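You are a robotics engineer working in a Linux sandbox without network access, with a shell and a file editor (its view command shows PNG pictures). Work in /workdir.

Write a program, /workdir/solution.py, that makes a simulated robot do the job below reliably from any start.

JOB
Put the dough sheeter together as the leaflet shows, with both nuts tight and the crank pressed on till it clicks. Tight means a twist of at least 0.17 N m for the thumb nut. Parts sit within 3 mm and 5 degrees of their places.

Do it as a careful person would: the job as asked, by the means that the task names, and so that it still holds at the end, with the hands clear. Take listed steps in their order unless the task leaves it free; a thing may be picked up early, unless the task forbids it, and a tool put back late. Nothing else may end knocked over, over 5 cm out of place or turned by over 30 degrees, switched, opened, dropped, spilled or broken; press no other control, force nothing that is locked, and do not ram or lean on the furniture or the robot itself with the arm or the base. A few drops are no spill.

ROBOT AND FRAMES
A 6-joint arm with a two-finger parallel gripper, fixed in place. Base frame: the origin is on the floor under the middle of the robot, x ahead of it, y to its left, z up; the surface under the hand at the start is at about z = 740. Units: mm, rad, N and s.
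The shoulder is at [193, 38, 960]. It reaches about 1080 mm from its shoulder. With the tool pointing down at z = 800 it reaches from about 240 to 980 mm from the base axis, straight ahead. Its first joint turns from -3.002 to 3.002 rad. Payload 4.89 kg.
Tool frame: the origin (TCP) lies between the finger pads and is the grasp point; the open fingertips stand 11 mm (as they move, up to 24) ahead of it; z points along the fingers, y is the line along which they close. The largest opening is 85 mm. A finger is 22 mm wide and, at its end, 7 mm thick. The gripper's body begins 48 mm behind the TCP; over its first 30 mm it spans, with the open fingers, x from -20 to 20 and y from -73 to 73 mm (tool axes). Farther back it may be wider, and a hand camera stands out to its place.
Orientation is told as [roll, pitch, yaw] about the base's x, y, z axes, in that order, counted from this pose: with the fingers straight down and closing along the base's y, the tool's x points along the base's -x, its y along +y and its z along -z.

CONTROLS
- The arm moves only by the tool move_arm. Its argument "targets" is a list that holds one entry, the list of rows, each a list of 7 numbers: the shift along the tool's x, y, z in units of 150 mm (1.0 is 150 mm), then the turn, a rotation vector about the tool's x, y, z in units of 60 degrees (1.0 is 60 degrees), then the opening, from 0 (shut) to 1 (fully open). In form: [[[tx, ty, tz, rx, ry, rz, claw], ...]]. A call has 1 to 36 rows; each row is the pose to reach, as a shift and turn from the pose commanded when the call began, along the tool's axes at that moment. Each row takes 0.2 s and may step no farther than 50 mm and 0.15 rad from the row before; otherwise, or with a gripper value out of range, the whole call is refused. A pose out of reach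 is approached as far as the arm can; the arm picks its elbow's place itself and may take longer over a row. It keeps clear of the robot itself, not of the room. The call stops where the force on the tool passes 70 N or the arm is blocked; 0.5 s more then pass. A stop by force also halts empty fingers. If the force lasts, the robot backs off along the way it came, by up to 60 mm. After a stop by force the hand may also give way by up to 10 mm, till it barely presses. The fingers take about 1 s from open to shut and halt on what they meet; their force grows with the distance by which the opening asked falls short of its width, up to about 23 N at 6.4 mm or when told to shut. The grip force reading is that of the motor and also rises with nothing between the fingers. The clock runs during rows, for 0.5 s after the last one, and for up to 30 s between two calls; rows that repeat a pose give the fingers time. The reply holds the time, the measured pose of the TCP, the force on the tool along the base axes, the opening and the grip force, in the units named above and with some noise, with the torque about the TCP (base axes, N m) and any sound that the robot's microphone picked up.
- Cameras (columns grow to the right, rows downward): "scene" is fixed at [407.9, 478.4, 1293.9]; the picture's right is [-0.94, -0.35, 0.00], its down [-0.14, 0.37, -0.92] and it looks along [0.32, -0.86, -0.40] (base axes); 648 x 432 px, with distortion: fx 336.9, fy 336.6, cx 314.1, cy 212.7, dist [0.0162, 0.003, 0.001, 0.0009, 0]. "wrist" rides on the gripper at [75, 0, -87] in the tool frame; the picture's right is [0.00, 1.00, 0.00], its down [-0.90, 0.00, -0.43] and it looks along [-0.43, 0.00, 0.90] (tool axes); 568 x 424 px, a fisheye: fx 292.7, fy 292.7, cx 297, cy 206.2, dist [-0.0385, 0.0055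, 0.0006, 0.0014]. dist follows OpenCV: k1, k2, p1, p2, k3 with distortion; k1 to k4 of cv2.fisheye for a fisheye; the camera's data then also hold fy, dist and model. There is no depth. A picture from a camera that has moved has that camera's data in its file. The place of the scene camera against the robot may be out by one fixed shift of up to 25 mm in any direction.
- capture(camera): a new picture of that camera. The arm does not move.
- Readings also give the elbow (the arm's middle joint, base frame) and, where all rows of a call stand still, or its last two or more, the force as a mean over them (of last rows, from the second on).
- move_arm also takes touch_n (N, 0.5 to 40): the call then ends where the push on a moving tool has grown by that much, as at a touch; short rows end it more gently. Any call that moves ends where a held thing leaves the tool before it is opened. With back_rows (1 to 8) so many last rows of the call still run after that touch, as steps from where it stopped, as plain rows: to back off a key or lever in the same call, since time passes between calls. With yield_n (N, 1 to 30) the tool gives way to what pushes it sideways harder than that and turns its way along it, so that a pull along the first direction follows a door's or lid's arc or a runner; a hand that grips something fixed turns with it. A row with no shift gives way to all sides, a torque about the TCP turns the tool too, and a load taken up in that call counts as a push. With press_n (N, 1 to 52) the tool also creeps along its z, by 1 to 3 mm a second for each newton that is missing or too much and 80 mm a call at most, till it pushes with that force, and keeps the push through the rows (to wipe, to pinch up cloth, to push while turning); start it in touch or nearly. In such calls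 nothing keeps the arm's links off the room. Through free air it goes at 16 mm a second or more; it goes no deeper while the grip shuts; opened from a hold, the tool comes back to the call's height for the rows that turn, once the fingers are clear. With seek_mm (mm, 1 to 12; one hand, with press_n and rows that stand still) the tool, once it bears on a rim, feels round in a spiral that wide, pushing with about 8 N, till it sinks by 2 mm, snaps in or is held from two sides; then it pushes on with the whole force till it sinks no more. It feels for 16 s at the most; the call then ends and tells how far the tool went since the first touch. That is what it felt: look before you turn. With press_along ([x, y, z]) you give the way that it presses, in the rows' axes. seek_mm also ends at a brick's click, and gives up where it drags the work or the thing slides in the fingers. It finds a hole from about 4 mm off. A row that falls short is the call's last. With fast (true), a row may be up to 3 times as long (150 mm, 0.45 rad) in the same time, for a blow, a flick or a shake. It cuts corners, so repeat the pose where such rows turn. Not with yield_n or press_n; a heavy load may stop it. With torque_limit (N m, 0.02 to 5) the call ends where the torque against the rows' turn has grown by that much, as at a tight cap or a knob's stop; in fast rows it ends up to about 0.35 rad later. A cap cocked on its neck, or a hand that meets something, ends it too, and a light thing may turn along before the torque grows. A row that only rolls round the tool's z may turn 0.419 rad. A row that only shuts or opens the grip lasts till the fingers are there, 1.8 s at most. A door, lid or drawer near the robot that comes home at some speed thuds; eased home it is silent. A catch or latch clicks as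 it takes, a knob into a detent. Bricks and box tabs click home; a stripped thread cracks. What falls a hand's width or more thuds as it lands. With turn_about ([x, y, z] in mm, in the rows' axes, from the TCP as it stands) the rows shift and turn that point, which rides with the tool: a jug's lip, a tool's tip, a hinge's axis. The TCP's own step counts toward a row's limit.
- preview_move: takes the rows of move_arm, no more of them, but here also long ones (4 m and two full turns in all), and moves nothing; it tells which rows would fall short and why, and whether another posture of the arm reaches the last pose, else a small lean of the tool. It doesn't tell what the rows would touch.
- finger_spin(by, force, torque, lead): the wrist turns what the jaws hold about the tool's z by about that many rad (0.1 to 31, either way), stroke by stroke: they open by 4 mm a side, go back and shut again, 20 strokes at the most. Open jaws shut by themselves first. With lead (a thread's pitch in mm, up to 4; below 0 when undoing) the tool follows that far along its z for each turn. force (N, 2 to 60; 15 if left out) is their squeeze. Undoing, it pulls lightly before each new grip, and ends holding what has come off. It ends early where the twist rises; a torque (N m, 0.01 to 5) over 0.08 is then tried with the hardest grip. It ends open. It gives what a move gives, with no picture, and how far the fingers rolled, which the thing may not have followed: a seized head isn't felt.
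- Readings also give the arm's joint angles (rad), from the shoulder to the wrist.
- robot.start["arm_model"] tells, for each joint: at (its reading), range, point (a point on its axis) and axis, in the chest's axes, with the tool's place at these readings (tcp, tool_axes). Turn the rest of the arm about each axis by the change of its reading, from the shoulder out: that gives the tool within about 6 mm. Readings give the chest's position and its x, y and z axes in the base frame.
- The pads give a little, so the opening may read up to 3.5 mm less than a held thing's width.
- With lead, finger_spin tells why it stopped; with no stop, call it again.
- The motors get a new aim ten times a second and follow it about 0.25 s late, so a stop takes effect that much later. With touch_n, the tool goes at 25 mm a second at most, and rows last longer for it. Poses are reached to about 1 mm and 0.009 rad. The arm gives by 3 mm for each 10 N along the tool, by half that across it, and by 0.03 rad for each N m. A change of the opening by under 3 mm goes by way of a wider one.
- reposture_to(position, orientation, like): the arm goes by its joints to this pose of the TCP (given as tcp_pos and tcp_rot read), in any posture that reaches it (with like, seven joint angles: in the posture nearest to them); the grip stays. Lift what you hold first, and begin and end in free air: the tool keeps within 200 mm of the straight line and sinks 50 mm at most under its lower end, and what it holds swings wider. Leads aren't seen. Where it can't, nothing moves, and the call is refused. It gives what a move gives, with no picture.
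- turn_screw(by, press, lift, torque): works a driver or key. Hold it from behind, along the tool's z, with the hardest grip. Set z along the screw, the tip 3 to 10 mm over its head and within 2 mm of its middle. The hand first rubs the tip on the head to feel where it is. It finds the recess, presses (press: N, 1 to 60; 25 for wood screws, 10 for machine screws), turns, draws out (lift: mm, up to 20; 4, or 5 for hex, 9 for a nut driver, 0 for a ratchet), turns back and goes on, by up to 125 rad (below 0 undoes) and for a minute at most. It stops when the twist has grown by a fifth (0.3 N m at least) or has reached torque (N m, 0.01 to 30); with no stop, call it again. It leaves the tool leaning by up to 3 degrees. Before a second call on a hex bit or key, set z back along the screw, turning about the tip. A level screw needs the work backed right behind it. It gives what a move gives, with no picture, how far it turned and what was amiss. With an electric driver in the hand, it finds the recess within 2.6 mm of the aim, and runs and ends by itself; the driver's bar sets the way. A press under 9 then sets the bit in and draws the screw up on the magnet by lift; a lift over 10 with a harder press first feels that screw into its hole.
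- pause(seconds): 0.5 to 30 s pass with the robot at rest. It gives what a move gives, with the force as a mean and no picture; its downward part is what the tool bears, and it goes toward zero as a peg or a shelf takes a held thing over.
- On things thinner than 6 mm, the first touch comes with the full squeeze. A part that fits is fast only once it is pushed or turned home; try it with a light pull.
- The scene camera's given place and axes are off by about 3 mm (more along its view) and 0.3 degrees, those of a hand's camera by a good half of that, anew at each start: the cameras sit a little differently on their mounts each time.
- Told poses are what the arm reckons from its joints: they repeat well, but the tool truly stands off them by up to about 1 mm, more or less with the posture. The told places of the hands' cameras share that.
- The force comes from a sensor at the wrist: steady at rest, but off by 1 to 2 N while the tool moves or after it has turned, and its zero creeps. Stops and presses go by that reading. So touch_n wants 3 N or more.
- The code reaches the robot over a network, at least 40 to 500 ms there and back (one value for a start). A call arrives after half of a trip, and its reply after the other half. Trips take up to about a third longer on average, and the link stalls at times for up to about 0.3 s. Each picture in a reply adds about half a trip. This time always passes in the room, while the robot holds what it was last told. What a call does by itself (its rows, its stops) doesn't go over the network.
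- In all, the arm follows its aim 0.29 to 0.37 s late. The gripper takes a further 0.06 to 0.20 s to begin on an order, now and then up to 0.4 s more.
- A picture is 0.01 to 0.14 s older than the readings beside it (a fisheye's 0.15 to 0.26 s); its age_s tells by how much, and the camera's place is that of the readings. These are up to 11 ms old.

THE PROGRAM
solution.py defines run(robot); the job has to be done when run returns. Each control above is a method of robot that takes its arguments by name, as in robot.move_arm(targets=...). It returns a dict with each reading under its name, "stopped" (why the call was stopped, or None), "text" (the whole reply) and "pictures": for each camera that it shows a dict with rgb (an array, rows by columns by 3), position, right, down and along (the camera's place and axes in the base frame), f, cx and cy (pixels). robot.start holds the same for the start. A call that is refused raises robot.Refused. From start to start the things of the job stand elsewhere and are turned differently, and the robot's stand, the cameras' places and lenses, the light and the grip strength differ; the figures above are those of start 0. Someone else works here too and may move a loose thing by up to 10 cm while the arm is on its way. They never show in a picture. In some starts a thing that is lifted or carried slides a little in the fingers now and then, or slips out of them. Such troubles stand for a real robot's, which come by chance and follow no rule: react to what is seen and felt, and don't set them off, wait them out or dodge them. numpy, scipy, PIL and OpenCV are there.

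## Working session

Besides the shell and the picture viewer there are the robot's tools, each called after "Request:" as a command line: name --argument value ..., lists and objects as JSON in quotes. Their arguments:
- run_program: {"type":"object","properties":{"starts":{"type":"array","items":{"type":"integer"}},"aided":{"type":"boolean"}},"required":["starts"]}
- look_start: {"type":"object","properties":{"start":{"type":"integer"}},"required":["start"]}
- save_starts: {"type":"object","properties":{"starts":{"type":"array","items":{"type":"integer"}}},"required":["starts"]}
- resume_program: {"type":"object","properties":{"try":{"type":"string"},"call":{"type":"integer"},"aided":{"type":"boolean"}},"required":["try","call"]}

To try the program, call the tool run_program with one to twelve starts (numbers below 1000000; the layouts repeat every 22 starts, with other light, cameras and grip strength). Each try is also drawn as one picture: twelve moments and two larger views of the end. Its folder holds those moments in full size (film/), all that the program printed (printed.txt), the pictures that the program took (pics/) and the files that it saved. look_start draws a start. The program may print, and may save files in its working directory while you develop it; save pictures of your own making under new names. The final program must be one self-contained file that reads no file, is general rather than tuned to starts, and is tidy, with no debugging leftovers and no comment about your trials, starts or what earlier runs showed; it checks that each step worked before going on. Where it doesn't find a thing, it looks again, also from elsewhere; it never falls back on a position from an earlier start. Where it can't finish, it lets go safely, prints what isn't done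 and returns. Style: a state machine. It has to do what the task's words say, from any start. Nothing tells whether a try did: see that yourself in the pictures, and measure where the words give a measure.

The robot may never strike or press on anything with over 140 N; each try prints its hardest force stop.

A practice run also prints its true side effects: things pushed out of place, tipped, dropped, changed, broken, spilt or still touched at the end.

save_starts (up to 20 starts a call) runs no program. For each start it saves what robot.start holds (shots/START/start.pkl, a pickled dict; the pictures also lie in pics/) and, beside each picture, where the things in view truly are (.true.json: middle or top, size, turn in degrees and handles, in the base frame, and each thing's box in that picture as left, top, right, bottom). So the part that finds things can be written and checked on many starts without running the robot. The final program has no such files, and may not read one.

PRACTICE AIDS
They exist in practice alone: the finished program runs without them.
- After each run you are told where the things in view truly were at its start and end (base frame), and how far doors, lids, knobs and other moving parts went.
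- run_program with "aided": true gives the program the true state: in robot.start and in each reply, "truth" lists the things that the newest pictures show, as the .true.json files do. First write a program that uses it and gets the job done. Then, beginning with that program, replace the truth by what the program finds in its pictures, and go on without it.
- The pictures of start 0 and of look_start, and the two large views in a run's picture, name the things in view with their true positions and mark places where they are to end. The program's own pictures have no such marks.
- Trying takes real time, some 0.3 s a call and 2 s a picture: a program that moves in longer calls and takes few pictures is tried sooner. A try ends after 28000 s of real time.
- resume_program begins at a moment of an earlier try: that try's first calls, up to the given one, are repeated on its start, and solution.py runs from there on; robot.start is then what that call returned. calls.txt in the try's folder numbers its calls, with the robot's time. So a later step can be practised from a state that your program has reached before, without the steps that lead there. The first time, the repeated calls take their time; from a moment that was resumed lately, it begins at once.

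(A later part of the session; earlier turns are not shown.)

```bash
cd /workdir; cat dev/src/7_job.py dev/src/8_run.py dev/src/9_dev.py; cat dev/dv.py dev/sh.py dev/ed.py
```

```text
# ---------------------------------------------------------------------------------------- the job

HOVER = 14  # how far over its guides a part is held for the last look
THREAD = 5.7  # how far a nut has to be screwed down
NUT_TORQUE = 0.25  # N m; 0.17 are asked for
MOST_SETBACKS = 9  # for each step; a new grip on the table counts as one


class Assembly:
    """The job as a state machine. Each state is a method that returns the next state."""

    def __init__(self, robot):
        self.arm, self.room = Arm(robot), Room()
        self.step = STEPS[0]
        self.part = self.plan = None
        self.in_hand = None  # the held part's pose in the tool's axes
        self.setbacks = Counter()
        self.flaws = []

    def run(self, state):
        while state:
            try:
                state = state()
            except Trouble as trouble:
                state = self.after(trouble)

    def after(self, trouble):
        print(f"{self.step.name}: {trouble}")
        self.setbacks[self.step] += 1
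        return self.recover if self.setbacks[self.step] <= MOST_SETBACKS + 2 else self.finish

    # helpers

    def to_do(self):
        return [step for step in STEPS if step not in self.room.fitted]

    def holding(self):
        return self.in_hand is not None and -4 < self.arm.width - self.plan.grip.width < 2

    def travel(self, goal):
        load = None if self.in_hand is None else self.part.kind.shape.hull.at(self.in_hand)
        obstacles = self.room.obstacles(floor=self.room.tallest_loose())
        self.arm.go(route(self.arm.aim, goal, max(self.arm.width, self.arm.opening), obstacles, load))

    def picture_from(self, tool):
        if tool is not self.arm.aim:
            self.travel(tool)
        return self.arm.picture()

    def sweep(self):
        """Pictures from high above, to the left and to the right for as far as the table goes."""
        pictures, first = [], bearing(origin(self.arm.tool))[0] + 9 * (self.setbacks[self.step] % 3)
        stations = [(580, 12), (815, 0)]
        for side, start in ((1, first), (-1, first - 23)):
            for direction in start + 23 * side * np.arange(6):
                ahead = Chart(at_bearing(direction, 720, 0), 90)
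                if pictures and ahead.share("wood", pictures, TABLE_TOP).mean() < 0.2:
                    break
                for distance, tilt in stations:
                    tool = shift(at_bearing(direction, distance, TABLE_TOP + 330)) @ turn(Z, direction) @ turn(Y, tilt)
                    pictures.append(self.picture_from(within_reach(tool @ DOWN)))
                stations.reverse()
        return pictures

    def frame_pictures(self):
        """Pictures of the frame from all round."""
        views = [next(viewpoints(self.room.frame, self.room, self.arm.camera, [slant, slant - 12], [side],
                                 (250, 280, 320)), None)
                 for slant, side in ((12, -140), (35, -80), (0, -20), (40, 10), (35, 80), (12, 130))]
        return [self.picture_from(view) for view in views if view is not None]

    def way_out(self):
        return self.room.seat(self.step)[:3, 2] if self.plan.final else Z

    def goal(self, height):
        """The tool's pose that holds the part so far short of where it is to go."""
        return shift(height * self.way_out()) @ self.plan.put.part @ inverse(self.in_hand)

    def height(self):
        """How far the part in the hand is short of where it is to go."""
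        return (origin(self.arm.tool) - origin(self.goal(0))) @ self.way_out()

    def look_at_hand(self, picture):
        """Sees how the part sits in the fingers; tells whether it has slid."""
        kind, pictures, others = self.part.kind, [picture], self.room.things()
        pads = self.arm.tool @ shift((fingertip(self.arm.width) - 8) * Z) @ turn(X, 90)
        firm = fit(kind.shape, self.arm.tool @ self.in_hand, pictures, (0.5, 0.1, 0.3, 0.1, 0.1, 0.1), others, pads, (5, 4, 3, 2, 2))
        guesses = [firm, *edge_guesses(kind.shape, firm, pictures, pads, 25)]
        poses = [firm] + [fit(kind.shape, guess, pictures, (3, 3, 0.3, 0.2, 0.2, 4), others, pads, (6, 4, 3, 2, 2))
                          for guess in guesses]
        scores = [likeness(kind, pose, pictures, others) + 0.08 * (pose is firm) for pose in poses]
        if not self.holding() or max(scores) < 0.7 * SEEN:
            raise Trouble("it has slid far in the fingers")
        self.part.pose = poses[np.argmax(scores)]
        self.in_hand = inverse(self.arm.tool) @ self.part.pose
        distance, angle = apart(firm, self.part.pose)
        return distance > 1.5 or angle > 2.5

    def present_grip(self):
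        return Grip(inverse(self.in_hand), self.plan.grip.width, 0)

    # states

    def survey(self):
        """Finds the frame, sets the camera right by it and finds the loose parts."""
        self.arm.opening = WIDEST
        room, pictures = self.room, self.sweep()
        room.find_frame(pictures)
        near = self.frame_pictures()
        room.frame.pose = fit(FRAME.shape, room.frame.pose, near, (9, 9, 0.3, 0.05, 0.05, 3), room.things(room.frame),
                              reaches=(6, 5, 4, 3, 2, 2, 1.5, 1.5), mount_freedom=(1, 1, 1.5, 0.15, 0.15, 0.15))
        room.height = room.frame.pose[2, 3]
        room.find_loose(pictures + near)
        return self.choose

    def choose(self):
        """Takes up the leaflet's next step."""
        if not self.to_do() or self.setbacks[self.to_do()[0]] > MOST_SETBACKS:
            return self.finish
        self.step = self.to_do()[0]
        parts = [thing for thing in self.room.loose if thing.kind is self.step.kind]
        if not parts:
            raise Trouble("it wasn't found")
        self.part = min(parts, key=lambda thing: (not thing.handled, bearing(thing.middle)[1]))
        return self.locate

    def locate(self):
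        """Looks where the part and its neighbours are now."""
        views = viewpoints(self.part, self.room, self.arm.camera, (10, 22, 35), (0, 60, -60), (300, 380))
        self.arm.opening = WIDEST
        for view in itertools.islice(views, 0, 5, 2):
            picture = self.picture_from(view)
            if self.room.find_again(self.part, [picture]):
                self.room.refresh(picture, self.part.middle, self.part)
                return self.prepare
        self.room.note_missing(self.part)
        raise Trouble("it isn't where it was")

    def prepare(self):
        """Plans the grip; where there is no room for one, the nearest neighbour is moved first."""
        self.plan = plan_moves(self.part, self.room.seat(self.step), self.room)
        if not self.plan:
            gaps = {thing: thing.hull.gap(self.part.hull, 99) for thing in self.room.loose if thing is not self.part}
            if min(gaps.values(), default=99) < 60:
                self.part = min(gaps, key=gaps.get)
                self.plan = plan_clearing(self.part, self.room)
        if not self.plan:
            raise Trouble("there is no way to grip it")
        self.setbacks[self.step] += not self.plan.final
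        return self.reach

    def reach(self):
        """Has a close look at the part and puts the open fingers round it."""
        pick, kind, others = self.plan.pick, self.part.kind, self.room.things(self.part)
        self.arm.opening = pick.opening
        pictures = [self.picture_from(pick.tool @ shift(-BACK_OFF * Z))]
        pose = fit(kind.shape, pick.part, pictures, ON_TABLE / 8, others, reaches=(4, 3, 2, 2))
        if likeness(kind, pose, pictures, others) < 0.8 * SEEN:
            raise Trouble("it has been moved")
        self.part.pose = pose
        tool = pose @ self.plan.grip.tool
        if self.arm.follow(straight(tool @ shift(-BACK_OFF * Z), tool, 4), touch_n=6):
            self.arm.move(tool @ shift(-BACK_OFF * Z))
            raise Trouble("the fingers met something")
        return self.grasp

    def grasp(self):
        self.in_hand = inverse(self.plan.grip.tool)
        self.arm.set_opening(0)
        self.part.handled, self.part.upset = True, not self.holding()
        if self.part.upset:
            self.in_hand = None
            self.arm.set_opening(self.plan.pick.opening)
            self.arm.move(self.arm.aim @ shift(-BACK_OFF * Z))
            raise Trouble("the fingers didn't get hold of it")
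        self.room.loose.remove(self.part)
        self.arm.move(shift(20 * Z) @ self.arm.aim, 6)
        return self.carry

    def carry(self):
        self.travel(self.goal(HOVER + self.plan.final * self.part.kind.travel))
        return self.align if self.plan.final else self.set_down

    def align(self):
        """Looks how the part sits in the fingers and where exactly its guides are."""
        kind, frame, picture = self.part.kind, self.room.frame, self.arm.picture()
        if self.look_at_hand(picture):
            put = hold_in_seat(kind, self.present_grip(), self.room.seat(self.step), self.room.obstacles())
            if not put or apart(put.tool, self.arm.tool)[1] > 15:
                raise Trouble("it has slid in the fingers")
            self.plan.put = put
        seen = fit(FRAME.shape, frame.pose, [picture], (0.5, 0.5, 0.05, 0, 0, 0.05),
                   [self.part, *self.room.things(frame)], shift(origin(self.goal(0))))
        self.plan.put.part = seen @ inverse(frame.pose) @ self.plan.put.part
        frame.pose = seen
        return self.screw if kind is THUMB_NUT else self.press_on if kind is CRANK else self.insert

    def set_down(self):
        self.arm.feel(self.goal(-6), 3, 1.5)
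        return self.release

    def insert(self):
        """Feels the part into its guides and down to its seat."""
        travel, fall = self.part.kind.travel, self.plan.put.fall
        heights = [*np.arange(travel + 4, travel - 5, -1.5), *np.arange(travel - 5, fall + 3, -4),
                   *np.arange(min(travel - 5, fall + 3), fall or -2, -1.5), fall or -2]
        self.arm.move(self.goal(travel + 6))
        self.arm.follow(map(self.goal, heights), touch_n=5)
        if self.holding() and self.height() > fall + 1.5:
            self.arm.press(-Z, 9, 3, seek_mm=3)
        if not self.holding() or self.height() > fall + 3:
            raise Trouble("it didn't go down to its seat")
        return self.release

    def screw(self):
        """Sets the nut on the tip of its stud and starts the thread."""
        self.arm.move(self.goal(THUMB_NUT.travel + 5))
        self.arm.feel(self.goal(0), 3, 1)
        if self.holding() and self.height() > THREAD + 1.5:
            self.arm.press(-Z, 8, 3, seek_mm=3)
        if not self.holding() or abs(self.height() - THREAD) > 2.8:
            raise Trouble("it didn't go onto its stud")
        squarely = shift(THREAD * Z) @ self.plan.put.part @ self.plan.grip.tool
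        if apart(self.arm.tool, squarely)[0] > 1.2:
            self.arm.set_opening(self.plan.put.opening + 4)
            self.arm.move(squarely)
            self.arm.set_opening(0)
        self.arm.follow([self.arm.aim @ turn(Z, angle) for angle in range(10, 100, 10)], press_n=5)
        return self.tighten

    def tighten(self):
        """Turns the nut down, stroke by stroke, till it is tight."""
        for _ in range(7):
            if "torque asked" in (self.arm.call("finger_spin", by=25, torque=NUT_TORQUE, lead=1) or ""):
                break
        else:
            self.flaws.append(f"the {self.step.name} isn't tight")
        return self.release

    def press_on(self):
        return None

    def release(self):
        self.arm.set_opening(self.plan.put.opening)
        self.part.pose, self.in_hand = self.plan.put.part, None
        if not self.plan.final:
            self.room.loose.append(self.part)
        self.arm.move(self.arm.aim @ shift(-BACK_OFF * Z), 10)
        return self.verify if self.plan.final else self.choose

    def verify(self):
        """Looks whether the part sits in its place."""
        seat = self.part.pose = self.room.seat(self.step)
        views = [self.arm.aim] if in_sight(self.part, self.arm.aim, self.room, self.arm.camera) else []
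        views += viewpoints(self.part, self.room, self.arm.camera, (35, 22), (70, -70, 0), [270])
        pictures, pose = [], None
        for view in views[:3]:
            pictures.append(self.picture_from(view))
            pose = self.room.find_in_guides(self.step, pictures)
            if pose is not None and np.less(apart(pose, seat), (2.7, 4.5)).all():
                self.room.fitted[self.step] = self.part
                return self.choose
        if pose is None:
            self.room.note_fallen(self.part)
        else:
            self.part.pose = pose
            self.room.loose.append(self.part)
        raise Trouble("it isn't in its place")

    def recover(self):
        """Frees the hand: a part that it still holds is set down on the table."""
        if self.holding():
            if self.plan.final and norm(np.cross(origin(self.arm.tool) - origin(self.goal(0)), self.way_out())) < 6:
                self.arm.move(shift((self.part.kind.travel + HOVER - self.height()) * self.way_out()) @ self.arm.aim, 5)
            grip = self.present_grip()
            put = hold_at(grip, stopovers(self.part, self.room), self.room.obstacles(), 62, (16,))
            if not put:
                raise Trouble("there is no way to set it down")
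            self.plan = Plan(put.cost, grip, self.plan.pick, put, False)
            return self.carry
        if self.in_hand is not None:
            self.part.pose, self.in_hand = self.arm.tool @ self.in_hand, None
            self.room.note_fallen(self.part)
        return self.survey if self.room.missing and self.setbacks[self.step] <= MOST_SETBACKS else self.choose

    def finish(self):
        for step in self.to_do():
            print(f"Not done: the {step.name} isn't in its place.")
        return None


def run(robot):
    job = Assembly(robot)
    job.run(job.survey)


# ---- development wrapper
import pickle, time, os, io, json
np.set_printoptions(suppress=True, precision=2, linewidth=170)
_G = globals(); _T0 = time.time()
_NAMES = {id(v): k for k, v in list(_G.items()) if isinstance(v, Kind) or (isinstance(v, type) and v.__module__ == Kind.__module__)}
_ALL = list(STEPS); _STEPS = {id(s): i for i, s in enumerate(STEPS)}
class _P(pickle.Pickler):
    def persistent_id(self, o):
        if id(o) in _NAMES: return ('g', _NAMES[id(o)])
        if id(o) in _STEPS: return ('s', _STEPS[id(o)])
class _U(pickle.Unpickler):
    def persistent_load(self, p): return _G[p[1]] if p[0] == 'g' else _ALL[p[1]]
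def _six(T): return '(%5.2f %5.2f %5.2f |%5.2f %5.2f %5.2f)' % (*origin(T), *rotation_vector(T))
class _Robot:
    def __init__(self, robot, n=0):
        self.r, self.n, self.start, self.Refused, self.job, self.tag = robot, n, robot.start, robot.Refused, None, ''
        self.log = open('log.txt', 'w', buffering=1)
    def __getattr__(self, name):
        def call(**k):
            if self.n > 750 or time.time() - _T0 > 3000: raise RuntimeError('dev limit')
            rep = getattr(self.r, name)(**k); self.n += 1; j = self.job
            if name == 'capture':
                d = dict(rep['pictures']['wrist'], tool=j.arm.tool, width=j.arm.width, mount=j.arm.camera.mount, truth=rep.get('truth'))
                pickle.dump(d, open('pic_%03d_%s.pkl' % (self.n, self.tag), 'wb'))
            else:
                T = shift(rep['tcp_pos']); T[:3, :3] = Rotation.from_euler('xyz', rep['tcp_rot']).as_matrix()
                F = j.room.frame.pose if j.room.frame else SAME
                opts = {a: (np.round(b, 2).tolist()) for a, b in k.items() if a != 'targets'}
                heard = [l for l in rep['text'].split('\n') if not l.startswith(('t:', 'tcp', 'wrist', 'moment', 'gr', 'joint', 'elbow', 'chest', 'stopped', 'mean'))]
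                print('    #%d t%.0f %s%s %s p%s F%s M%s w%.1f g%.0f %s %s' % (self.n, rep['t'], name[:6], len(k['targets'][0]) if 'targets' in k else '', opts or '', origin(inverse(F) @ T).round(1),
                      (F[:3, :3].T @ rep['wrist_force']).round(1), (F[:3, :3].T @ rep['moment']).round(2), rep['gripper_width'], rep['grasp_force'], (rep['stopped'] or '').split('; the commanded')[0].replace('the force on the tool changed by as much as was asked', 'touch').replace('stopped in ', ''), ' / '.join(heard)[:400]), file=self.log)
            return rep
        return call
def _spy(R):
    f0, l0 = _G['fit'], _G['likeness']
    import sys
    def f(shape, pose, pictures, *a, **k):
        out = f0(shape, pose, pictures, *a, **k); who = sys._getframe(1).f_code.co_name
        if who not in ('find', 'find_in_guides', 'still_there'):
            c = shift(shape.middle); print('      fit', who, 'frame' if shape is FRAME.shape else '', _six(inverse(pose @ c) @ out @ c), file=R.log)
        return out
    def l(kind, *a, **k):
        out = l0(kind, *a, **k); who = sys._getframe(1).f_code.co_name
        if who not in ('find', 'find_in_guides'): print('      likeness', who, kind.name, '%.2f' % out, file=R.log)
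        return out
    _G['fit'], _G['likeness'] = f, l
    g0 = Room.find_in_guides
    def g(self, step, pictures):
        out = g0(self, step, pictures)
        print('      guides', step.name, None if out is None else (_six(inverse(self.seat(step)) @ out), '%.2f' % l0(step.kind, out, pictures, self.things(self.fitted.get(step)))), file=R.log)
        return out
    Room.find_in_guides = g
_STATES = 'tighten examine survey choose locate prepare reach grasp carry align set_down insert screw press_on release verify finish recover give_up push_home inspect tamp search'.split()
def _wrap(job, R, stop):
    for name in _STATES:
        if hasattr(job, name):
            def state(f=getattr(job, name), name=name):
                if time.time() - _T0 > 3000: raise RuntimeError('dev limit')
                R.tag = name; step = job.step.name if job.step else ''
                print('%s [%s] call %d cpu %.0f' % (name.upper(), step, R.n, time.process_time()), file=R.log)
                d = {k: v for k, v in vars(job).items() if k not in _STATES and k != 'arm'}
                _P(open('state_%03d_%s.pkl' % (R.n, name), 'wb')).dump((d, {k: v for k, v in vars(job.arm).items() if k not in ('robot', 'reply')}))
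                if stop and stop(job, name): return None
                return f()
            setattr(job, name, state)
def load_job(path, robot=None):
    d, a = _U(open(path, 'rb')).load(); job = Assembly.__new__(Assembly); vars(job).update(d)
    job.arm = Arm.__new__(Arm); vars(job.arm).update(a); job.arm.robot = robot; job.arm.reply = robot and robot.start
    return job
RESUME = STOP = SCRIPT = None
def run(robot):
    if RESUME:
        n, name = os.path.basename(RESUME)[6:-4].split('_', 1); R = _Robot(robot, int(n)); job = load_job(RESUME, R)
    else:
        R = _Robot(robot); job = Assembly(R); name = 'survey'
    if not hasattr(job.arm, 'aim'): job.arm.aim = job.arm.tool
    R.job = job; _spy(R); _wrap(job, R, STOP); m0 = job.arm.camera.mount
    after = job.after
    def noted(t):
        print('TROUBLE', t, file=R.log); return after(t)
    type(job).after = lambda self, t: noted(t)
    if SCRIPT: SCRIPT(job, R)
    else: job.run(getattr(job, name))
    print('END mount', _six(inverse(m0) @ job.arm.camera.mount), 'calls', R.n, 'cpu %.0f wall %.0f' % (time.process_time(), time.time() - _T0), 'left', len(job.to_do()), file=R.log)
"""offline helpers: loads the sources into this module"""
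import glob,pickle,json,time,sys,os
exec(compile(''.join(open(f).read() for f in sorted(glob.glob('/workdir/dev/src/[1-9]*.py'))),'core','exec'))
np.set_printoptions(suppress=True,precision=2,linewidth=170)
def toolpose(d):
    T=shift(d['tcp_pos']); T[:3,:3]=Rotation.from_euler('xyz',d['tcp_rot']).as_matrix()@np.diag([-1.,1,-1]); return T
def startpic(s):
    d=pickle.load(open(f'/workdir/shots/{s}/start.pkl','rb')); T=toolpose(d); cam=Camera(d['pictures']['wrist'],T)
    return Picture(d['pictures']['wrist'],T,85,cam)
def snaps(pat,cam):
    out=[]
    for f in sorted(glob.glob('/workdir/runs/'+pat)):
        d=pickle.load(open(f,'rb')); p=Picture(d,toolpose(d),d['last']['gripper_width'],cam); p.name=f.split('/')[-1]; out.append(p)
    return out
KINDS={s.kind.name:s.kind for s in STEPS}
def truth(s):
    T={}
    for c in ['scene','wrist']:
        for t in json.load(open(f'/workdir/shots/{s%22}/pics/000_{c}.true.json'))['things']: T[tuple(t['centre'])]=t
    out=[]
    for c,t in T.items():
        k=KINDS[t['name']]; yaw=t['yaw']-{'plain roller':90,'drive roller':100.2}.get(k.name,0)
        out.append(Thing(k,shift(c)@turn(Z,yaw)@shift(-k.shape.middle)))
    return out
def yawof(T): return np.degrees(np.arctan2(T[1,0],T[0,0]))
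def overlay(p,things,centre=None,half=100,sc=3,others=(),label='',free=False):
    c=p.project(things[0].middle) if centre is None else np.array(centre)
    o=np.round(c)-[half,half*.75]
    im=np.clip(p.data['rgb']*p.camera.gains*(1-.35*(1-p.free[...,None])*[0,1,0] if free else 1),0,255)[:,:,::-1].astype(np.uint8)
    im=cv2.warpAffine(im,np.array([[sc,0,-o[0]*sc],[0,sc,-o[1]*sc]],float),(int(2*half*sc),int(1.5*half*sc)),flags=cv2.INTER_CUBIC)
    im=(255*(im/255.)**.8).astype(np.uint8)
    for t in things:
        for u in (p.outline(t.kind.shape,t.pose,[x for x in [*things,*others] if x is not t])[1]-o)*sc: cv2.circle(im,(int(u[0]*16),int(u[1]*16)),10,(255,0,255),-1,cv2.LINE_AA,4)
    im=im[::-1,::-1].copy(); cv2.putText(im,label,(4,14),0,.45,(0,0,0),3); cv2.putText(im,label,(4,14),0,.45,(0,255,255),1); return im
def grid(ims,cols,out='/workdir/v/m.png'):
    h=max(i.shape[0] for i in ims);w=max(i.shape[1] for i in ims); ims=[cv2.copyMakeBorder(i,0,h-i.shape[0]+2,0,w-i.shape[1]+2,0) for i in ims]
    while len(ims)%cols: ims.append(ims[0]*0)
    cv2.imwrite(out,np.vstack([np.hstack(ims[i:i+cols]) for i in range(0,len(ims),cols)]))
def loadroom(f):
    d=pickle.load(open(f,'rb')); r=Room(); r.height=d['h']; r.corners=d['c']; r.frame=Thing(FRAME,d['f']); r.leaflet=[Thing(LEAFLET,d['l'])]; r.loose=[Thing(KINDS[n],p,.6) for n,p in d['loose']]
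    for t in r.leaflet+r.loose: r.note_stand(t)
    return r
def rundir(r): return glob.glob(f'/workdir/runs/{r}*')[0] if not os.path.isdir(f'/workdir/runs/{r}') else f'/workdir/runs/{r}'
def jobat(r,n):
    """the last state saved at or before call n"""
    fs=[f for f in sorted(glob.glob(rundir(r)+'/state_*.pkl'),key=os.path.getmtime) if int(os.path.basename(f).split('_')[1])<=n]; return load_job(fs[-1])
def pic(r,n,cam):
    d=pickle.load(open(glob.glob(rundir(r)+'/pic_%03d_*.pkl'%n)[0],'rb')); p=Picture(d,d['tool'],d['width'],cam); p.n=n; return p
def picnums(r,tag='*'): return sorted(int(os.path.basename(f).split('_')[1]) for f in glob.glob(rundir(r)+f'/pic_*_{tag}.pkl'))
def edge_report(shape,obs,reach=4,least=15):
    """obs: (pose, picture, others); prints how far each straight edge is off"""
    G={}
    for pose,p,others in obs:
        pts,px,nm=p.outline(shape,pose,others)
        if not len(pts): continue
        off,st=p.nearest_edges(px,nm,reach); sl=p.slopes(pts,nm)@pose[:3,:3]; loc=apply(inverse(pose),pts)
        for l,o,s,g in zip(loc,off,st,sl):
            k=norm(shape.fixed_edges[:,:3]-l,axis=1)
            if k.min()>.01 or s<6: continue
            d=abs(shape.fixed_edges[k.argmin(),3:])
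            if d.max()<.9999: continue
            G.setdefault(tuple('*' if d[i]>.5 else float(round(l[i],2)) for i in range(3)),[]).append((*g,o,p.n))
    for k,v in sorted(G.items(),key=lambda kv:str(kv[0])):
        v=np.array(v)
        if len(v)<least: continue
        w=np.ones(len(v))
        for _ in range(8):
            H=v[:,:3].T@(v[:,:3]*w[:,None])+np.eye(3)*.01*len(v); x=np.linalg.solve(H,v[:,:3].T@(v[:,3]*w)); r=v[:,3]-v[:,:3]@x; w=1/(1+(r/.5)**2)
        sd=np.sqrt(np.diag(inverse(H))*len(v))*.3
        print('  ',k,'n',len(v),'views',len(set(v[:,4])),' '.join('%s%+.2f(%.1f)'%('xyz'[i],x[i],sd[i]) for i in range(3) if k[i]!='*'),'res %.2f'%np.median(abs(r)))
six=_six
"""sh.py run n[:half] ... : overlay of the known things on pictures"""
from dv import *
ims=[]
for a in sys.argv[1:]:
    if '_' in a: r=a; continue
    n,half=(list(map(int,a.split(':')))+[0])[:2]; j=jobat(r,n); p=pic(r,n,j.arm.camera)
    th=([j.part] if j.part else [])+j.room.things(j.part)
    ims.append(overlay(p,th,centre=None if half else (284,212),half=half or 284,sc=(460 if len(sys.argv)<7 else 310)/(half or 284),label=f'{r} {n}'))
grid(ims,2 if len(ims)<5 else 3)
import glob
def _file(a):
    fs=[f for f in glob.glob('/workdir/dev/src/*.py') if a in open(f).read()]
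    assert len(fs)==1 and open(fs[0]).read().count(a)==1,('not unique/missing',a[:80],fs); return fs[0]
def sub(a,b):
    f=_file(a); s=open(f).read(); open(f,'w').write(s.replace(a,b))
def between(a,b,new):
    """replace from a up to (not including) the next b"""
    f=_file(a); s=open(f).read(); i=s.index(a); j=s.index(b,i+len(a)) if b else len(s); open(f,'w').write(s[:i]+new+s[j:])
```

```bash
cd /workdir; for s in 0 24 25 26 27 28; do echo == $s; grep -n -E "TROUBLE|^END" runs/016_start$s/log.txt; done; ls runs/016_start0 | grep -v -E "pic_|state_"; grep -n -A28 "LOCATE \[crank" runs/016_start0/log.txt | head -70 | cut -c1-200
```

```text
== 0
72:TROUBLE it has been moved
283:TROUBLE it has slid in the fingers
322:TROUBLE it has slid in the fingers
362:TROUBLE it has slid in the fingers
405:TROUBLE it has slid in the fingers
417:END mount (-1.10  2.18 -2.91 |-0.08 -0.07  0.03) calls 177 cpu 58 wall 587 left 12
== 24
253:TROUBLE it isn't in its place
289:TROUBLE it isn't where it was
300:TROUBLE the frame isn't in view
305:TROUBLE the frame isn't in view
309:END mount ( 1.50  0.31 -0.79 |-0.08  0.11 -0.06) calls 156 cpu 62 wall 497 left 12
== 25
602:TROUBLE it isn't in its place
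606:TROUBLE it isn't where it was
619:TROUBLE the frame isn't in view
632:TROUBLE the frame isn't in view
647:TROUBLE the frame isn't in view
651:END mount (-0.24 -0.26 -0.42 |-0.04 -0.12  0.02) calls 325 cpu 78 wall 1199 left 3
== 26
415:TROUBLE it has slid in the fingers
418:TROUBLE there is no way to set it down
421:TROUBLE there is no way to set it down
424:TROUBLE there is no way to set it down
427:TROUBLE there is no way to set it down
430:TROUBLE there is no way to set it down
433:TROUBLE there is no way to set it down
435:END mount (-0.52  0.91  0.28 |-0.10  0.20 -0.20) calls 192 cpu 60 wall 574 left 8
== 27
625:TROUBLE it isn't in its place
629:TROUBLE it isn't where it was
636:TROUBLE the frame isn't in view
643:TROUBLE the frame isn't in view
654:TROUBLE the frame isn't in view
658:END mount (-0.10  0.09 -0.36 |-0.01  0.15  0.23) calls 308 cpu 77 wall 1296 left 3
== 28
384:TROUBLE it has slid in the fingers
387:TROUBLE there is no way to set it down
390:TROUBLE there is no way to set it down
393:TROUBLE there is no way to set it down
396:TROUBLE there is no way to set it down
399:TROUBLE there is no way to set it down
402:TROUBLE there is no way to set it down
404:END mount ( 0.38  0.81 -0.03 |-0.36 -0.03  0.01) calls 180 cpu 59 wall 598 left 8
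calls.txt
film
film.png
log.txt
pics
printed.txt
solution.py
227:LOCATE [crank] call 111 cpu 52
228-    #112 t326 move_a20  p[422.6  40.5 236.6] F[ 0.1 -0.9 -0.6] M[ 0.14  0.06 -0.06] w85.0 g0  
229-      fit find_again  ( 0.49 -0.34  0.00 | 0.00  0.00  0.31)
230-      likeness find_again crank 0.63
231-      likeness find_again crank 0.66
232-      likeness find_again crank 0.65
233-      likeness still_there finger guard 0.61
234-      likeness still_there flour pan 0.57
235-      likeness still_there cap bar 0.60
236-      likeness still_there top block 0.68
237-PREPARE [crank] call 113 cpu 53
238-REACH [crank] call 113 cpu 53
239-    #114 t334 move_a30  p[436.1  27.4  77.1] F[-1.1  4.7  0.2] M[-0.65 -0.41  0.23] w41.7 g0  
240-      fit reach  ( 0.51  0.28  0.00 | 0.00  0.00 -0.31)
241-      likeness reach crank 0.62
242-    #116 t338 move_a12 {'touch_n': 6} p[435.4  27.4  32.8] F[ 0.3 -0.7  0. ] M[0.13 0.04 0.01] w41.7 g0  
243-GRASP [crank] call 116 cpu 53
244-    #117 t340 move_a3  p[435.4  27.4  32.8] F[-0.1 -0.7  0.6] M[0.14 0.   0.01] w26.1 g23  
245-    #118 t341 move_a5  p[435.2  27.6  52.6] F[-0.2 -0.1 -0.9] M[ 0.04 -0.06 -0.01] w26.1 g23  
246-CARRY [crank] call 118 cpu 53
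247-    #119 t349 move_a33  p[391.8  18.   46.6] F[ 1.1 -5.6 -0.9] M[ 0.76  0.47 -0.32] w26.1 g22  
248-SET_DOWN [crank] call 119 cpu 53
249-    #120 t352 move_a14 {'touch_n': 3} p[392.   18.1  32.9] F[-0.5  0.1 -0.1] M[ 0.03 -0.1   0.04] w26.1 g23 row 13: touch 
250-RELEASE [crank] call 120 cpu 53
251-    #121 t354 move_a3  p[392.1  18.   33. ] F[-0.5 -0.1 -0.2] M[ 0.01 -0.07  0.04] w42.1 g0  
252-    #122 t356 move_a6  p[391.9  17.9  78.2] F[-0.1 -0.2 -0. ] M[ 0.04 -0.02  0.  ] w42.1 g0  
253-CHOOSE [crank] call 122 cpu 53
254:LOCATE [crank] call 122 cpu 53
255-    #123 t359 move_a12  p[422.1  56.6 237.4] F[0.1 0.2 0.4] M[-0.01 -0.    0.04] w85.0 g0  
256-      fit find_again  (-0.28 -0.48  0.00 | 0.00  0.00 -0.32)
257-      likeness find_again crank 0.66
258-      likeness find_again crank 0.70
259-      likeness still_there finger guard 0.64
260-      likeness still_there flour pan 0.48
261-      likeness still_there cap bar 0.71
262-      likeness still_there top block 0.67
263-PREPARE [crank] call 124 cpu 54
264-REACH [crank] call 124 cpu 54
265-    #125 t364 move_a15  p[370.   -4.3  69.7] F[ 0.8 -2.   0.7] M[0.2  0.1  0.15] w42.1 g0  
266-      fit reach  ( 0.99 -0.02  0.00 | 0.00  0.00  0.13)
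267-      likeness reach crank 0.58
268-    #127 t368 move_a12 {'touch_n': 6} p[386.   11.8  30.1] F[ 0.1 -0.2 -0.6] M[ 0.03 -0.01  0.01] w42.1 g0  
269-GRASP [crank] call 127 cpu 54
270-    #128 t370 move_a3  p[385.8  11.8  30.1] F[-0.2 -0.2 -0.1] M[ 0.02 -0.02  0.02] w26.1 g23  
271-    #129 t371 move_a5  p[385.9  11.9  50.6] F[-0.3 -0.  -1.3] M[ 0.02 -0.06  0.  ] w26.1 g23  
272-CARRY [crank] call 129 cpu 54
273-    #130 t378 move_a29  p[194.1  -0.2  92.8] F[-4.5  3.5  4.1] M[-0.38  0.13  0.61] w26.1 g23  
274-ALIGN [crank] call 130 cpu 54
275-      fit look_at_hand  (-0.13  0.10 -0.08 | 0.00 -0.00  0.01)
276-      fit look_at_hand  (-0.75  0.13  0.88 | 0.00 -1.17  0.08)
277-      fit look_at_hand  (-0.71 -0.34  0.68 | 0.00 -0.05 -0.09)
278-      fit look_at_hand  (-0.91 -0.48  0.45 | 0.01  1.50 -0.15)
279-      likeness look_at_hand crank 0.24
280-      likeness look_at_hand crank 0.24
281-      likeness look_at_hand crank 0.29
282-      likeness look_at_hand crank 0.35
--
293:LOCATE [crank] call 135 cpu 55
294-    #136 t395 move_a15  p[422.8  56.4 237.1] F[-1.4  1.7  0.3] M[-0.2  -0.23  0.02] w85.0 g0  
295-      fit find_again  ( 2.50 -0.41  0.00 | 0.00  0.00 -0.17)
296-      likeness find_again crank 0.58
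297-      likeness find_again crank 0.68
298-      likeness still_there finger guard 0.64
299-      likeness still_there flour pan 0.53
300-      likeness still_there cap bar 0.72
301-      likeness still_there top block 0.68
302-PREPARE [crank] call 137 cpu 55
303-REACH [crank] call 137 cpu 55
304-    #138 t400 move_a15  p[372.2  -0.8  70. ] F[0.3 0.4 0.2] M[-0.09  0.01 -0.  ] w42.5 g0  
305-      fit reach  ( 0.43  0.23  0.00 | 0.00  0.00 -0.08)
```

```bash
cd /workdir/dev; export OMP_NUM_THREADS=1 OPENBLAS_NUM_THREADS=1; python sh.py 016_start0 113:60 115:170 126:170 131:200
```

```text
(no output)
```

View /workdir/v/m.png

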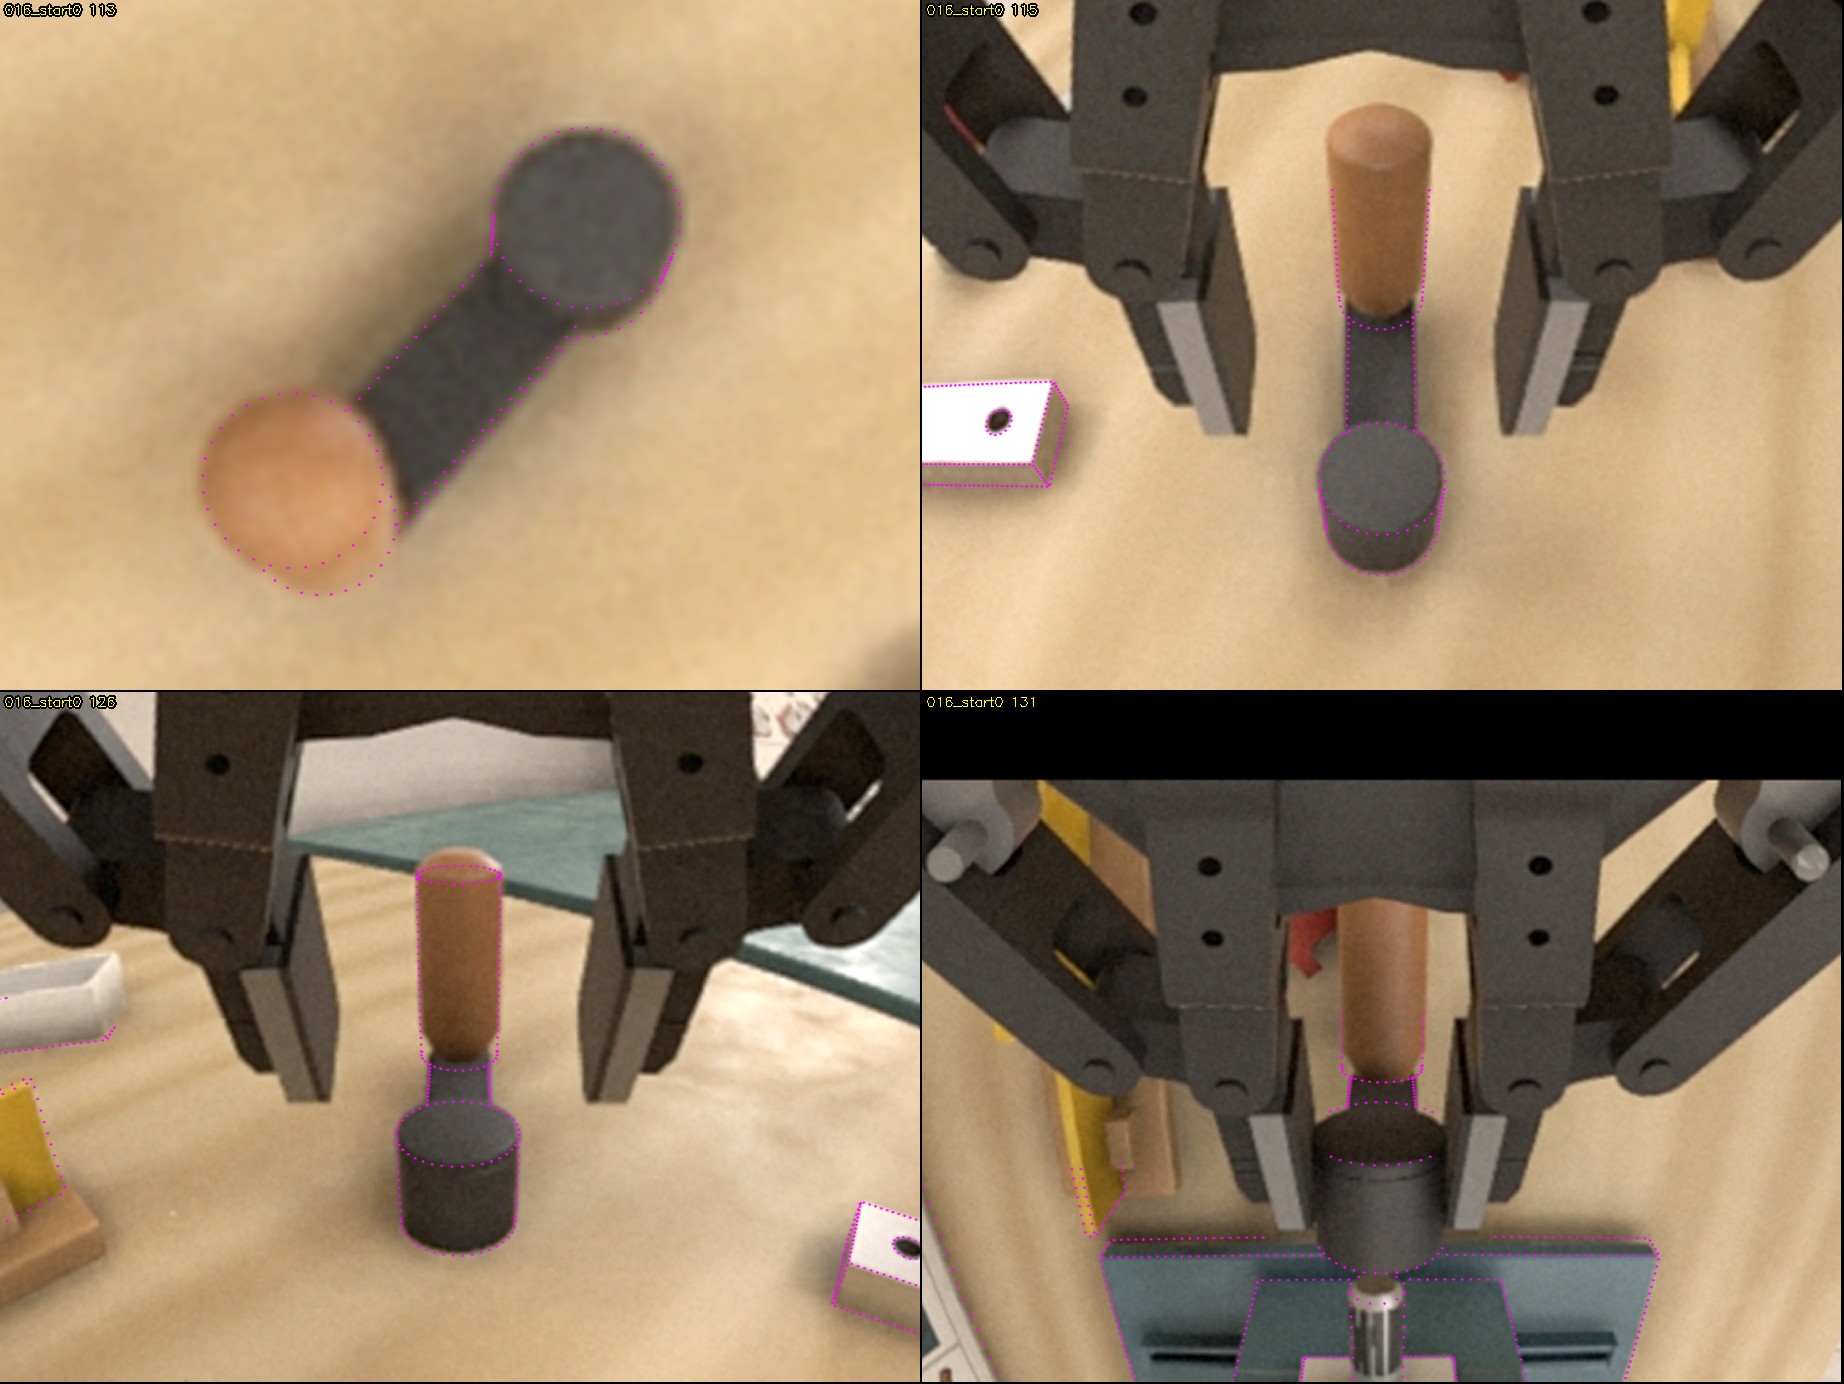

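```bash
cd /workdir; sed -n 392,416p runs/016_start26/log.txt | cut -c1-190; sed -n 372,385p runs/016_start28/log.txt | cut -c1-190;  grep -A12 "ALIGN \[finger" runs/016_start2[57]/log.txt | cut -c26-200; cd dev; ls ../runs/016_start2[68]/pic_*align* | tail -20
```

```text
      likeness find_again finger guard 0.65
      likeness still_there cap bar 0.72
      likeness still_there top block 0.68
PREPARE [finger guard] call 179 cpu 59
REACH [finger guard] call 179 cpu 59
    #180 t498 move_a19  p[318.5  77.3 113.4] F[ 0.6 -0.5 -0.2] M[ 0.08  0.09 -0.04] w28.0 g0  
      fit reach  (-0.13  0.32  0.00 | 0.00  0.00 -0.10)
      likeness reach finger guard 0.50
    #182 t501 move_a12 {'touch_n': 6} p[318.8  77.2  68.9] F[ 0.6 -0.   0.5] M[-0.01  0.09  0.03] w28.0 g0  
GRASP [finger guard] call 182 cpu 59
    #183 t503 move_a3  p[318.7  77.3  68.7] F[0.5 0.5 0.1] M[-0.08  0.04  0.01] w12.0 g39  
    #184 t505 move_a5  p[318.4  77.3  88.6] F[ 0.7  0.3 -1.3] M[-0.06  0.1  -0.01] w12.0 g38  
CARRY [finger guard] call 184 cpu 59
    #185 t510 move_a19  p[  0.1  28.8 219.8] F[ 1.1  0.1 -0.6] M[-0.02  0.16  0.03] w12.0 g39  
ALIGN [finger guard] call 185 cpu 59
      fit look_at_hand  (-0.23 -0.01 -0.01 | 0.00  0.01  0.01)
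      fit look_at_hand  (-0.26 -0.00 -0.08 |-0.01  2.65  0.02)
      fit look_at_hand  (-0.68 -0.01  0.76 |-0.00  0.74  0.01)
      fit look_at_hand  (-0.09 -0.04  0.85 |-0.01  3.36  0.02)
      likeness look_at_hand finger guard 0.31
      likeness look_at_hand finger guard 0.45
      likeness look_at_hand finger guard 0.61
      likeness look_at_hand finger guard 0.60
TROUBLE it has slid in the fingers
RECOVER [finger guard] call 186 cpu 59
    #172 t515 move_a5  p[260.9 108.4  89.5] F[ 0.1  0.1 -1. ] M[-0.01  0.01  0.  ] w12.0 g37  
CARRY [finger guard] call 172 cpu 59
    #173 t520 move_a18  p[ -0.   27.7 220.8] F[ 1.1  0.3 -0.3] M[-0.01  0.16  0.02] w12.0 g37  
ALIGN [finger guard] call 173 cpu 59
      fit look_at_hand  ( 0.07  0.09  0.00 | 0.01  0.00 -0.03)
      fit look_at_hand  (-0.29  0.01 -1.03 | 0.06  2.78 -0.09)
      fit look_at_hand  ( 0.18 -0.06 -0.63 | 0.00  0.98  0.06)
      fit look_at_hand  (-0.42 -0.07 -0.44 | 0.00  2.81  0.08)
      likeness look_at_hand finger guard 0.44
      likeness look_at_hand finger guard 0.49
      likeness look_at_hand finger guard 0.56
      likeness look_at_hand finger guard 0.60
TROUBLE it has slid in the fingers
RECOVER [finger guard] call 174 cpu 59
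ALIGN [finger guard] call 182 cpu 66
      fit look_at_hand  (-0.11  0.10  0.00 |-0.01 -0.00  0.05)
      fit look_at_hand  (-0.77  0.07  0.72 |-0.02  0.47  0.09)
      fit look_at_hand  ( 0.17 -0.00 -0.40 |-0.00  1.38  0.04)
      fit look_at_hand  ( 0.48  0.02  0.02 | 0.00  1.02  0.03)
      likeness look_at_hand finger guard 0.49
      likeness look_at_hand finger guard 0.47
      likeness look_at_hand finger guard 0.44
      likeness look_at_hand finger guard 0.46
      fit align frame ( 0.10 -0.12 -0.00 |-0.00  0.00  0.01)
INSERT [finger guard] call 183 cpu 66
    #184 t494 move_a2  p[  0.4  28.3 212.1] F[-0.6  0.6 -0.2] M[-0.07 -0.08 -0.  ] w12.0 g43  
    #185 t499 move_a18 {'touch_n': 5} p[  0.   28.3 174.5] F[-0.2  0.5  0.6] M[-0.04 -0.03 -0.02] w12.0 g44 row 18: touch 

ALIGN [finger guard] call 181 cpu 61
      fit look_at_hand  (-0.36  0.16 -0.01 | 0.01  0.00 -0.04)
      fit look_at_hand  (-0.11  0.13 -0.69 | 0.03  0.93 -0.12)
      fit look_at_hand  (-0.22  0.05 -0.97 |-0.01  1.84  0.07)
      fit look_at_hand  ( 0.06  0.05 -0.58 | 0.01 -0.67 -0.01)
      likeness look_at_hand finger guard 0.47
      likeness look_at_hand finger guard 0.46
      likeness look_at_hand finger guard 0.45
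      likeness look_at_hand finger guard 0.42
      fit align frame (-0.09 -0.07 -0.00 |-0.00 -0.00  0.02)
INSERT [finger guard] call 182 cpu 61
    #183 t527 move_a2  p[ -0.   28.6 211.6] F[-0.1  0.2 -0.3] M[-0.03 -0.    0.03] w12.1 g23  
    #184 t531 move_a18 {'touch_n': 5} p[  0.3  28.4 175.2] F[ 0.8 -0.2  0.1] M[ 0.04  0.08 -0.04] w12.1 g23 row 18: touch 
../runs/016_start26/pic_042_align.pkl
../runs/016_start26/pic_068_align.pkl
../runs/016_start26/pic_082_align.pkl
../runs/016_start26/pic_096_align.pkl
../runs/016_start26/pic_111_align.pkl
../runs/016_start26/pic_126_align.pkl
../runs/016_start26/pic_140_align.pkl
../runs/016_start26/pic_156_align.pkl
../runs/016_start26/pic_172_align.pkl
../runs/016_start26/pic_186_align.pkl
../runs/016_start28/pic_041_align.pkl
../runs/016_start28/pic_055_align.pkl
../runs/016_start28/pic_070_align.pkl
../runs/016_start28/pic_084_align.pkl
../runs/016_start28/pic_099_align.pkl
../runs/016_start28/pic_114_align.pkl
../runs/016_start28/pic_128_align.pkl
../runs/016_start28/pic_144_align.pkl
../runs/016_start28/pic_160_align.pkl
../runs/016_start28/pic_174_align.pkl
```

```bash
cd /workdir; sed -n 205,292p runs/016_start24/log.txt | grep -v still_there | cut -c1-190
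```

```text
    #97 t307 move_a28 {'touch_n': 5} p[ 98.8   0.4 101.6] F[ 0.1 -0.  -0.4] M[ 0.01 -0.    0.  ] w23.9 g22  
RELEASE [right bed block] call 97 cpu 47
    #98 t309 move_a3  p[ 98.8   0.4 101.5] F[ 0.3 -0.1  0.1] M[-0.01  0.02 -0.01] w32.8 g0  
    #99 t312 move_a6  p[ 98.7   0.  146.3] F[-0.  -0.4 -1. ] M[ 0.06 -0.   -0.03] w32.8 g0  
VERIFY [right bed block] call 99 cpu 47
    #100 t316 move_a17  p[138.3 -30.9 243.6] F[ 0.5  0.1 -0.8] M[ 0.01  0.1  -0.  ] w32.8 g0  
      guides right bed block ('(-0.32 -0.38 -0.00 | 0.14 -0.18 -0.16)', '0.72')
CHOOSE [right bed block] call 101 cpu 48
LOCATE [drive roller] call 101 cpu 48
    #102 t323 move_a18  p[-268.  -141.1  240.7] F[ 0.7 -0.  -0.4] M[0.01 0.11 0.01] w85.1 g0  
      fit find_again  (-0.21  0.10  0.00 | 0.00  0.00  0.14)
      likeness find_again drive roller 0.61
      likeness find_again drive roller 0.64
      likeness find_again drive roller 0.60
PREPARE [drive roller] call 103 cpu 48
REACH [drive roller] call 103 cpu 51
    #104 t333 move_a20  p[-282.1 -161.4   94. ] F[ 0.8 -0.1 -0.7] M[ 0.03  0.11 -0.03] w56.3 g0  
      fit reach  (-0.04  0.26  0.00 | 0.00  0.00 -0.15)
      likeness reach drive roller 0.59
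    #106 t337 move_a12 {'touch_n': 6} p[-282.1 -161.1   49. ] F[-0.2 -0.1 -0. ] M[ 0.04 -0.03 -0.02] w56.3 g0  
GRASP [drive roller] call 106 cpu 51
    #107 t340 move_a3  p[-282.1 -161.1   49. ] F[-0.2 -0.2 -0.1] M[ 0.07 -0.04 -0.04] w40.0 g22  
    #108 t342 move_a5  p[-282.3 -161.6   68.6] F[-0.  -0.3 -5. ] M[0.08 0.01 0.01] w40.0 g23  
CARRY [drive roller] call 108 cpu 51
    #109 t347 move_a22  p[  0.1 -10.9 179.1] F[ 1.6 -0.6 -3.6] M[0.06 0.17 0.14] w40.0 g23  
ALIGN [drive roller] call 109 cpu 51
      fit look_at_hand  (-0.05 -0.25  0.05 | 0.00 -0.04 -0.01)
      fit look_at_hand  ( 0.61  0.03  0.91 |-0.00  0.41 -0.03)
      fit look_at_hand  (-0.00  0.02  0.06 |-0.00  0.74 -0.02)
      fit look_at_hand  ( 0.59  0.04 -1.33 | 0.00 -2.12 -0.03)
      likeness look_at_hand drive roller 0.57
      likeness look_at_hand drive roller 0.68
      likeness look_at_hand drive roller 0.62
      likeness look_at_hand drive roller 0.70
      fit align frame (-0.39 -0.32  0.00 |-0.00  0.00  0.02)
INSERT [drive roller] call 110 cpu 52
    #111 t350 move_a2  p[ -0.3  -9.5 170.3] F[ 1.2 -0.5 -3.9] M[0.05 0.16 0.11] w40.0 g23  
    #112 t356 move_a23 {'touch_n': 5} p[ -0.5  -9.  102.4] F[-0.1 -0.1 -3.7] M[-0.04 -0.02 -0.02] w40.0 g23  
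RELEASE [drive roller] call 112 cpu 52
    #113 t358 move_a3  p[ -0.6  -9.  102.4] F[-0.4  0.1 -0. ] M[-0.01 -0.06 -0.02] w49.1 g0  
    #114 t360 move_a6  p[ -1.7 -37.2 136.9] F[-0.3  0.  -0.6] M[ 0.08 -0.05 -0.05] w49.1 g0  
VERIFY [drive roller] call 114 cpu 52
      guides drive roller ('( 0.06  0.02 15.58 |-0.00 -0.07  0.03)', '0.42')
    #116 t366 move_a17  p[ 59.8 -27.  254.1] F[-1.2  0.6 -0.3] M[-0.09 -0.17 -0.03] w49.1 g0  
      guides drive roller None
    #118 t374 move_a25  p[-32.2  -7.  254.7] F[-1.2 -0.2  0.6] M[-0.04 -0.16  0.02] w49.1 g0  
      guides drive roller None
TROUBLE it isn't in its place
RECOVER [drive roller] call 119 cpu 54
CHOOSE [drive roller] call 119 cpu 54
LOCATE [drive roller] call 119 cpu 54
    #120 t381 move_a16  p[ 23.8  21.  226.6] F[-1.9  0.5  0.4] M[-0.11 -0.3  -0.01] w85.1 g0  
      fit find_again  ( 1.02 -1.24  0.00 | 0.00 -0.00 -0.27)
      likeness find_again drive roller 0.13
      likeness find_again drive roller 0.44
PREPARE [drive roller] call 121 cpu 56
REACH [drive roller] call 121 cpu 57
    #122 t389 move_a14  p[ 36.4 142.9  72.4] F[-1.6  0.5  0.5] M[-0.14 -0.26 -0.  ] w39.2 g0  
      fit reach  (-0.21 -0.24  0.00 | 0.00  0.00  0.00)
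      likeness reach thumb nut 0.66
    #124 t394 move_a12 {'touch_n': 6} p[ 36.5 142.9  28. ] F[ 0.1 -0.1  0.1] M[ 0.03 -0.   -0.01] w39.2 g0  
GRASP [drive roller] call 124 cpu 57
    #125 t396 move_a3  p[ 36.6 142.8  27.9] F[-0.1 -0.1  0.1] M[ 0.06 -0.04  0.  ] w23.6 g23  
    #126 t398 move_a5  p[ 36.3 143.1  47.8] F[ 0.   0.1 -1. ] M[-0.03  0.    0.01] w23.6 g23  
CARRY [drive roller] call 126 cpu 57
    #127 t403 move_a21  p[-221.3   56.8   42.3] F[ 0.1  0.3 -0.5] M[-0.04  0.01  0.02] w23.6 g23  
SET_DOWN [drive roller] call 127 cpu 57
    #128 t407 move_a14 {'touch_n': 3} p[-220.6   57.2   27.8] F[-0.4 -0.1  0.3] M[ 0.06 -0.02  0.  ] w23.6 g23 row 13: touch 
RELEASE [drive roller] call 128 cpu 57
    #129 t409 move_a3  p[-220.6   57.2   27.8] F[-0.2 -0.6  0.1] M[ 0.11 -0.01  0.  ] w38.9 g0  
    #130 t412 move_a6  p[-220.8   57.    72.8] F[-0.1 -0.6 -0.9] M[ 0.08 -0.   -0.02] w38.9 g0  
CHOOSE [drive roller] call 130 cpu 57
LOCATE [drive roller] call 130 cpu 57
    #131 t416 move_a19  p[ 70.3 179.2 241.8] F[-0.1 -0.6 -0.4] M[ 0.15 -0.02 -0.01] w85.1 g0  
      fit find_again  ( 0.05 -0.24  0.00 | 0.00  0.00 -0.54)
      likeness find_again drive roller 0.33
      likeness find_again drive roller 0.41
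    #133 t421 move_a7  p[ 58.8 134.1 231.6] F[ 0.6 -0.4  0.1] M[0.06 0.08 0.02] w85.1 g0  
      fit find_again  ( 0.39  0.46  0.00 | 0.00  0.00 -0.09)
      likeness find_again drive roller 0.29
    #135 t427 move_a14  p[123.7 154.1 231.6] F[ 0.4  0.2 -0.9] M[ 0.03  0.11 -0.01] w85.1 g0  
      fit find_again  (-0.01 -0.08  0.00 | 0.00  0.00 -0.11)
      likeness find_again drive roller 0.27
TROUBLE it isn't where it was
RECOVER [drive roller] call 136 cpu 60
SURVEY [drive roller] call 136 cpu 60
    #137 t434 move_a19  p[  18.8 -169.8  330.7] F[-0.6  0.3 -0.8] M[-0.06 -0.06  0.01] w85.1 g0  
```

```bash
cd /workdir/dev; export OMP_NUM_THREADS=1 OPENBLAS_NUM_THREADS=1; python sh.py 016_start24 110 115 117 016_start26 186
```

```text
(no output)
```

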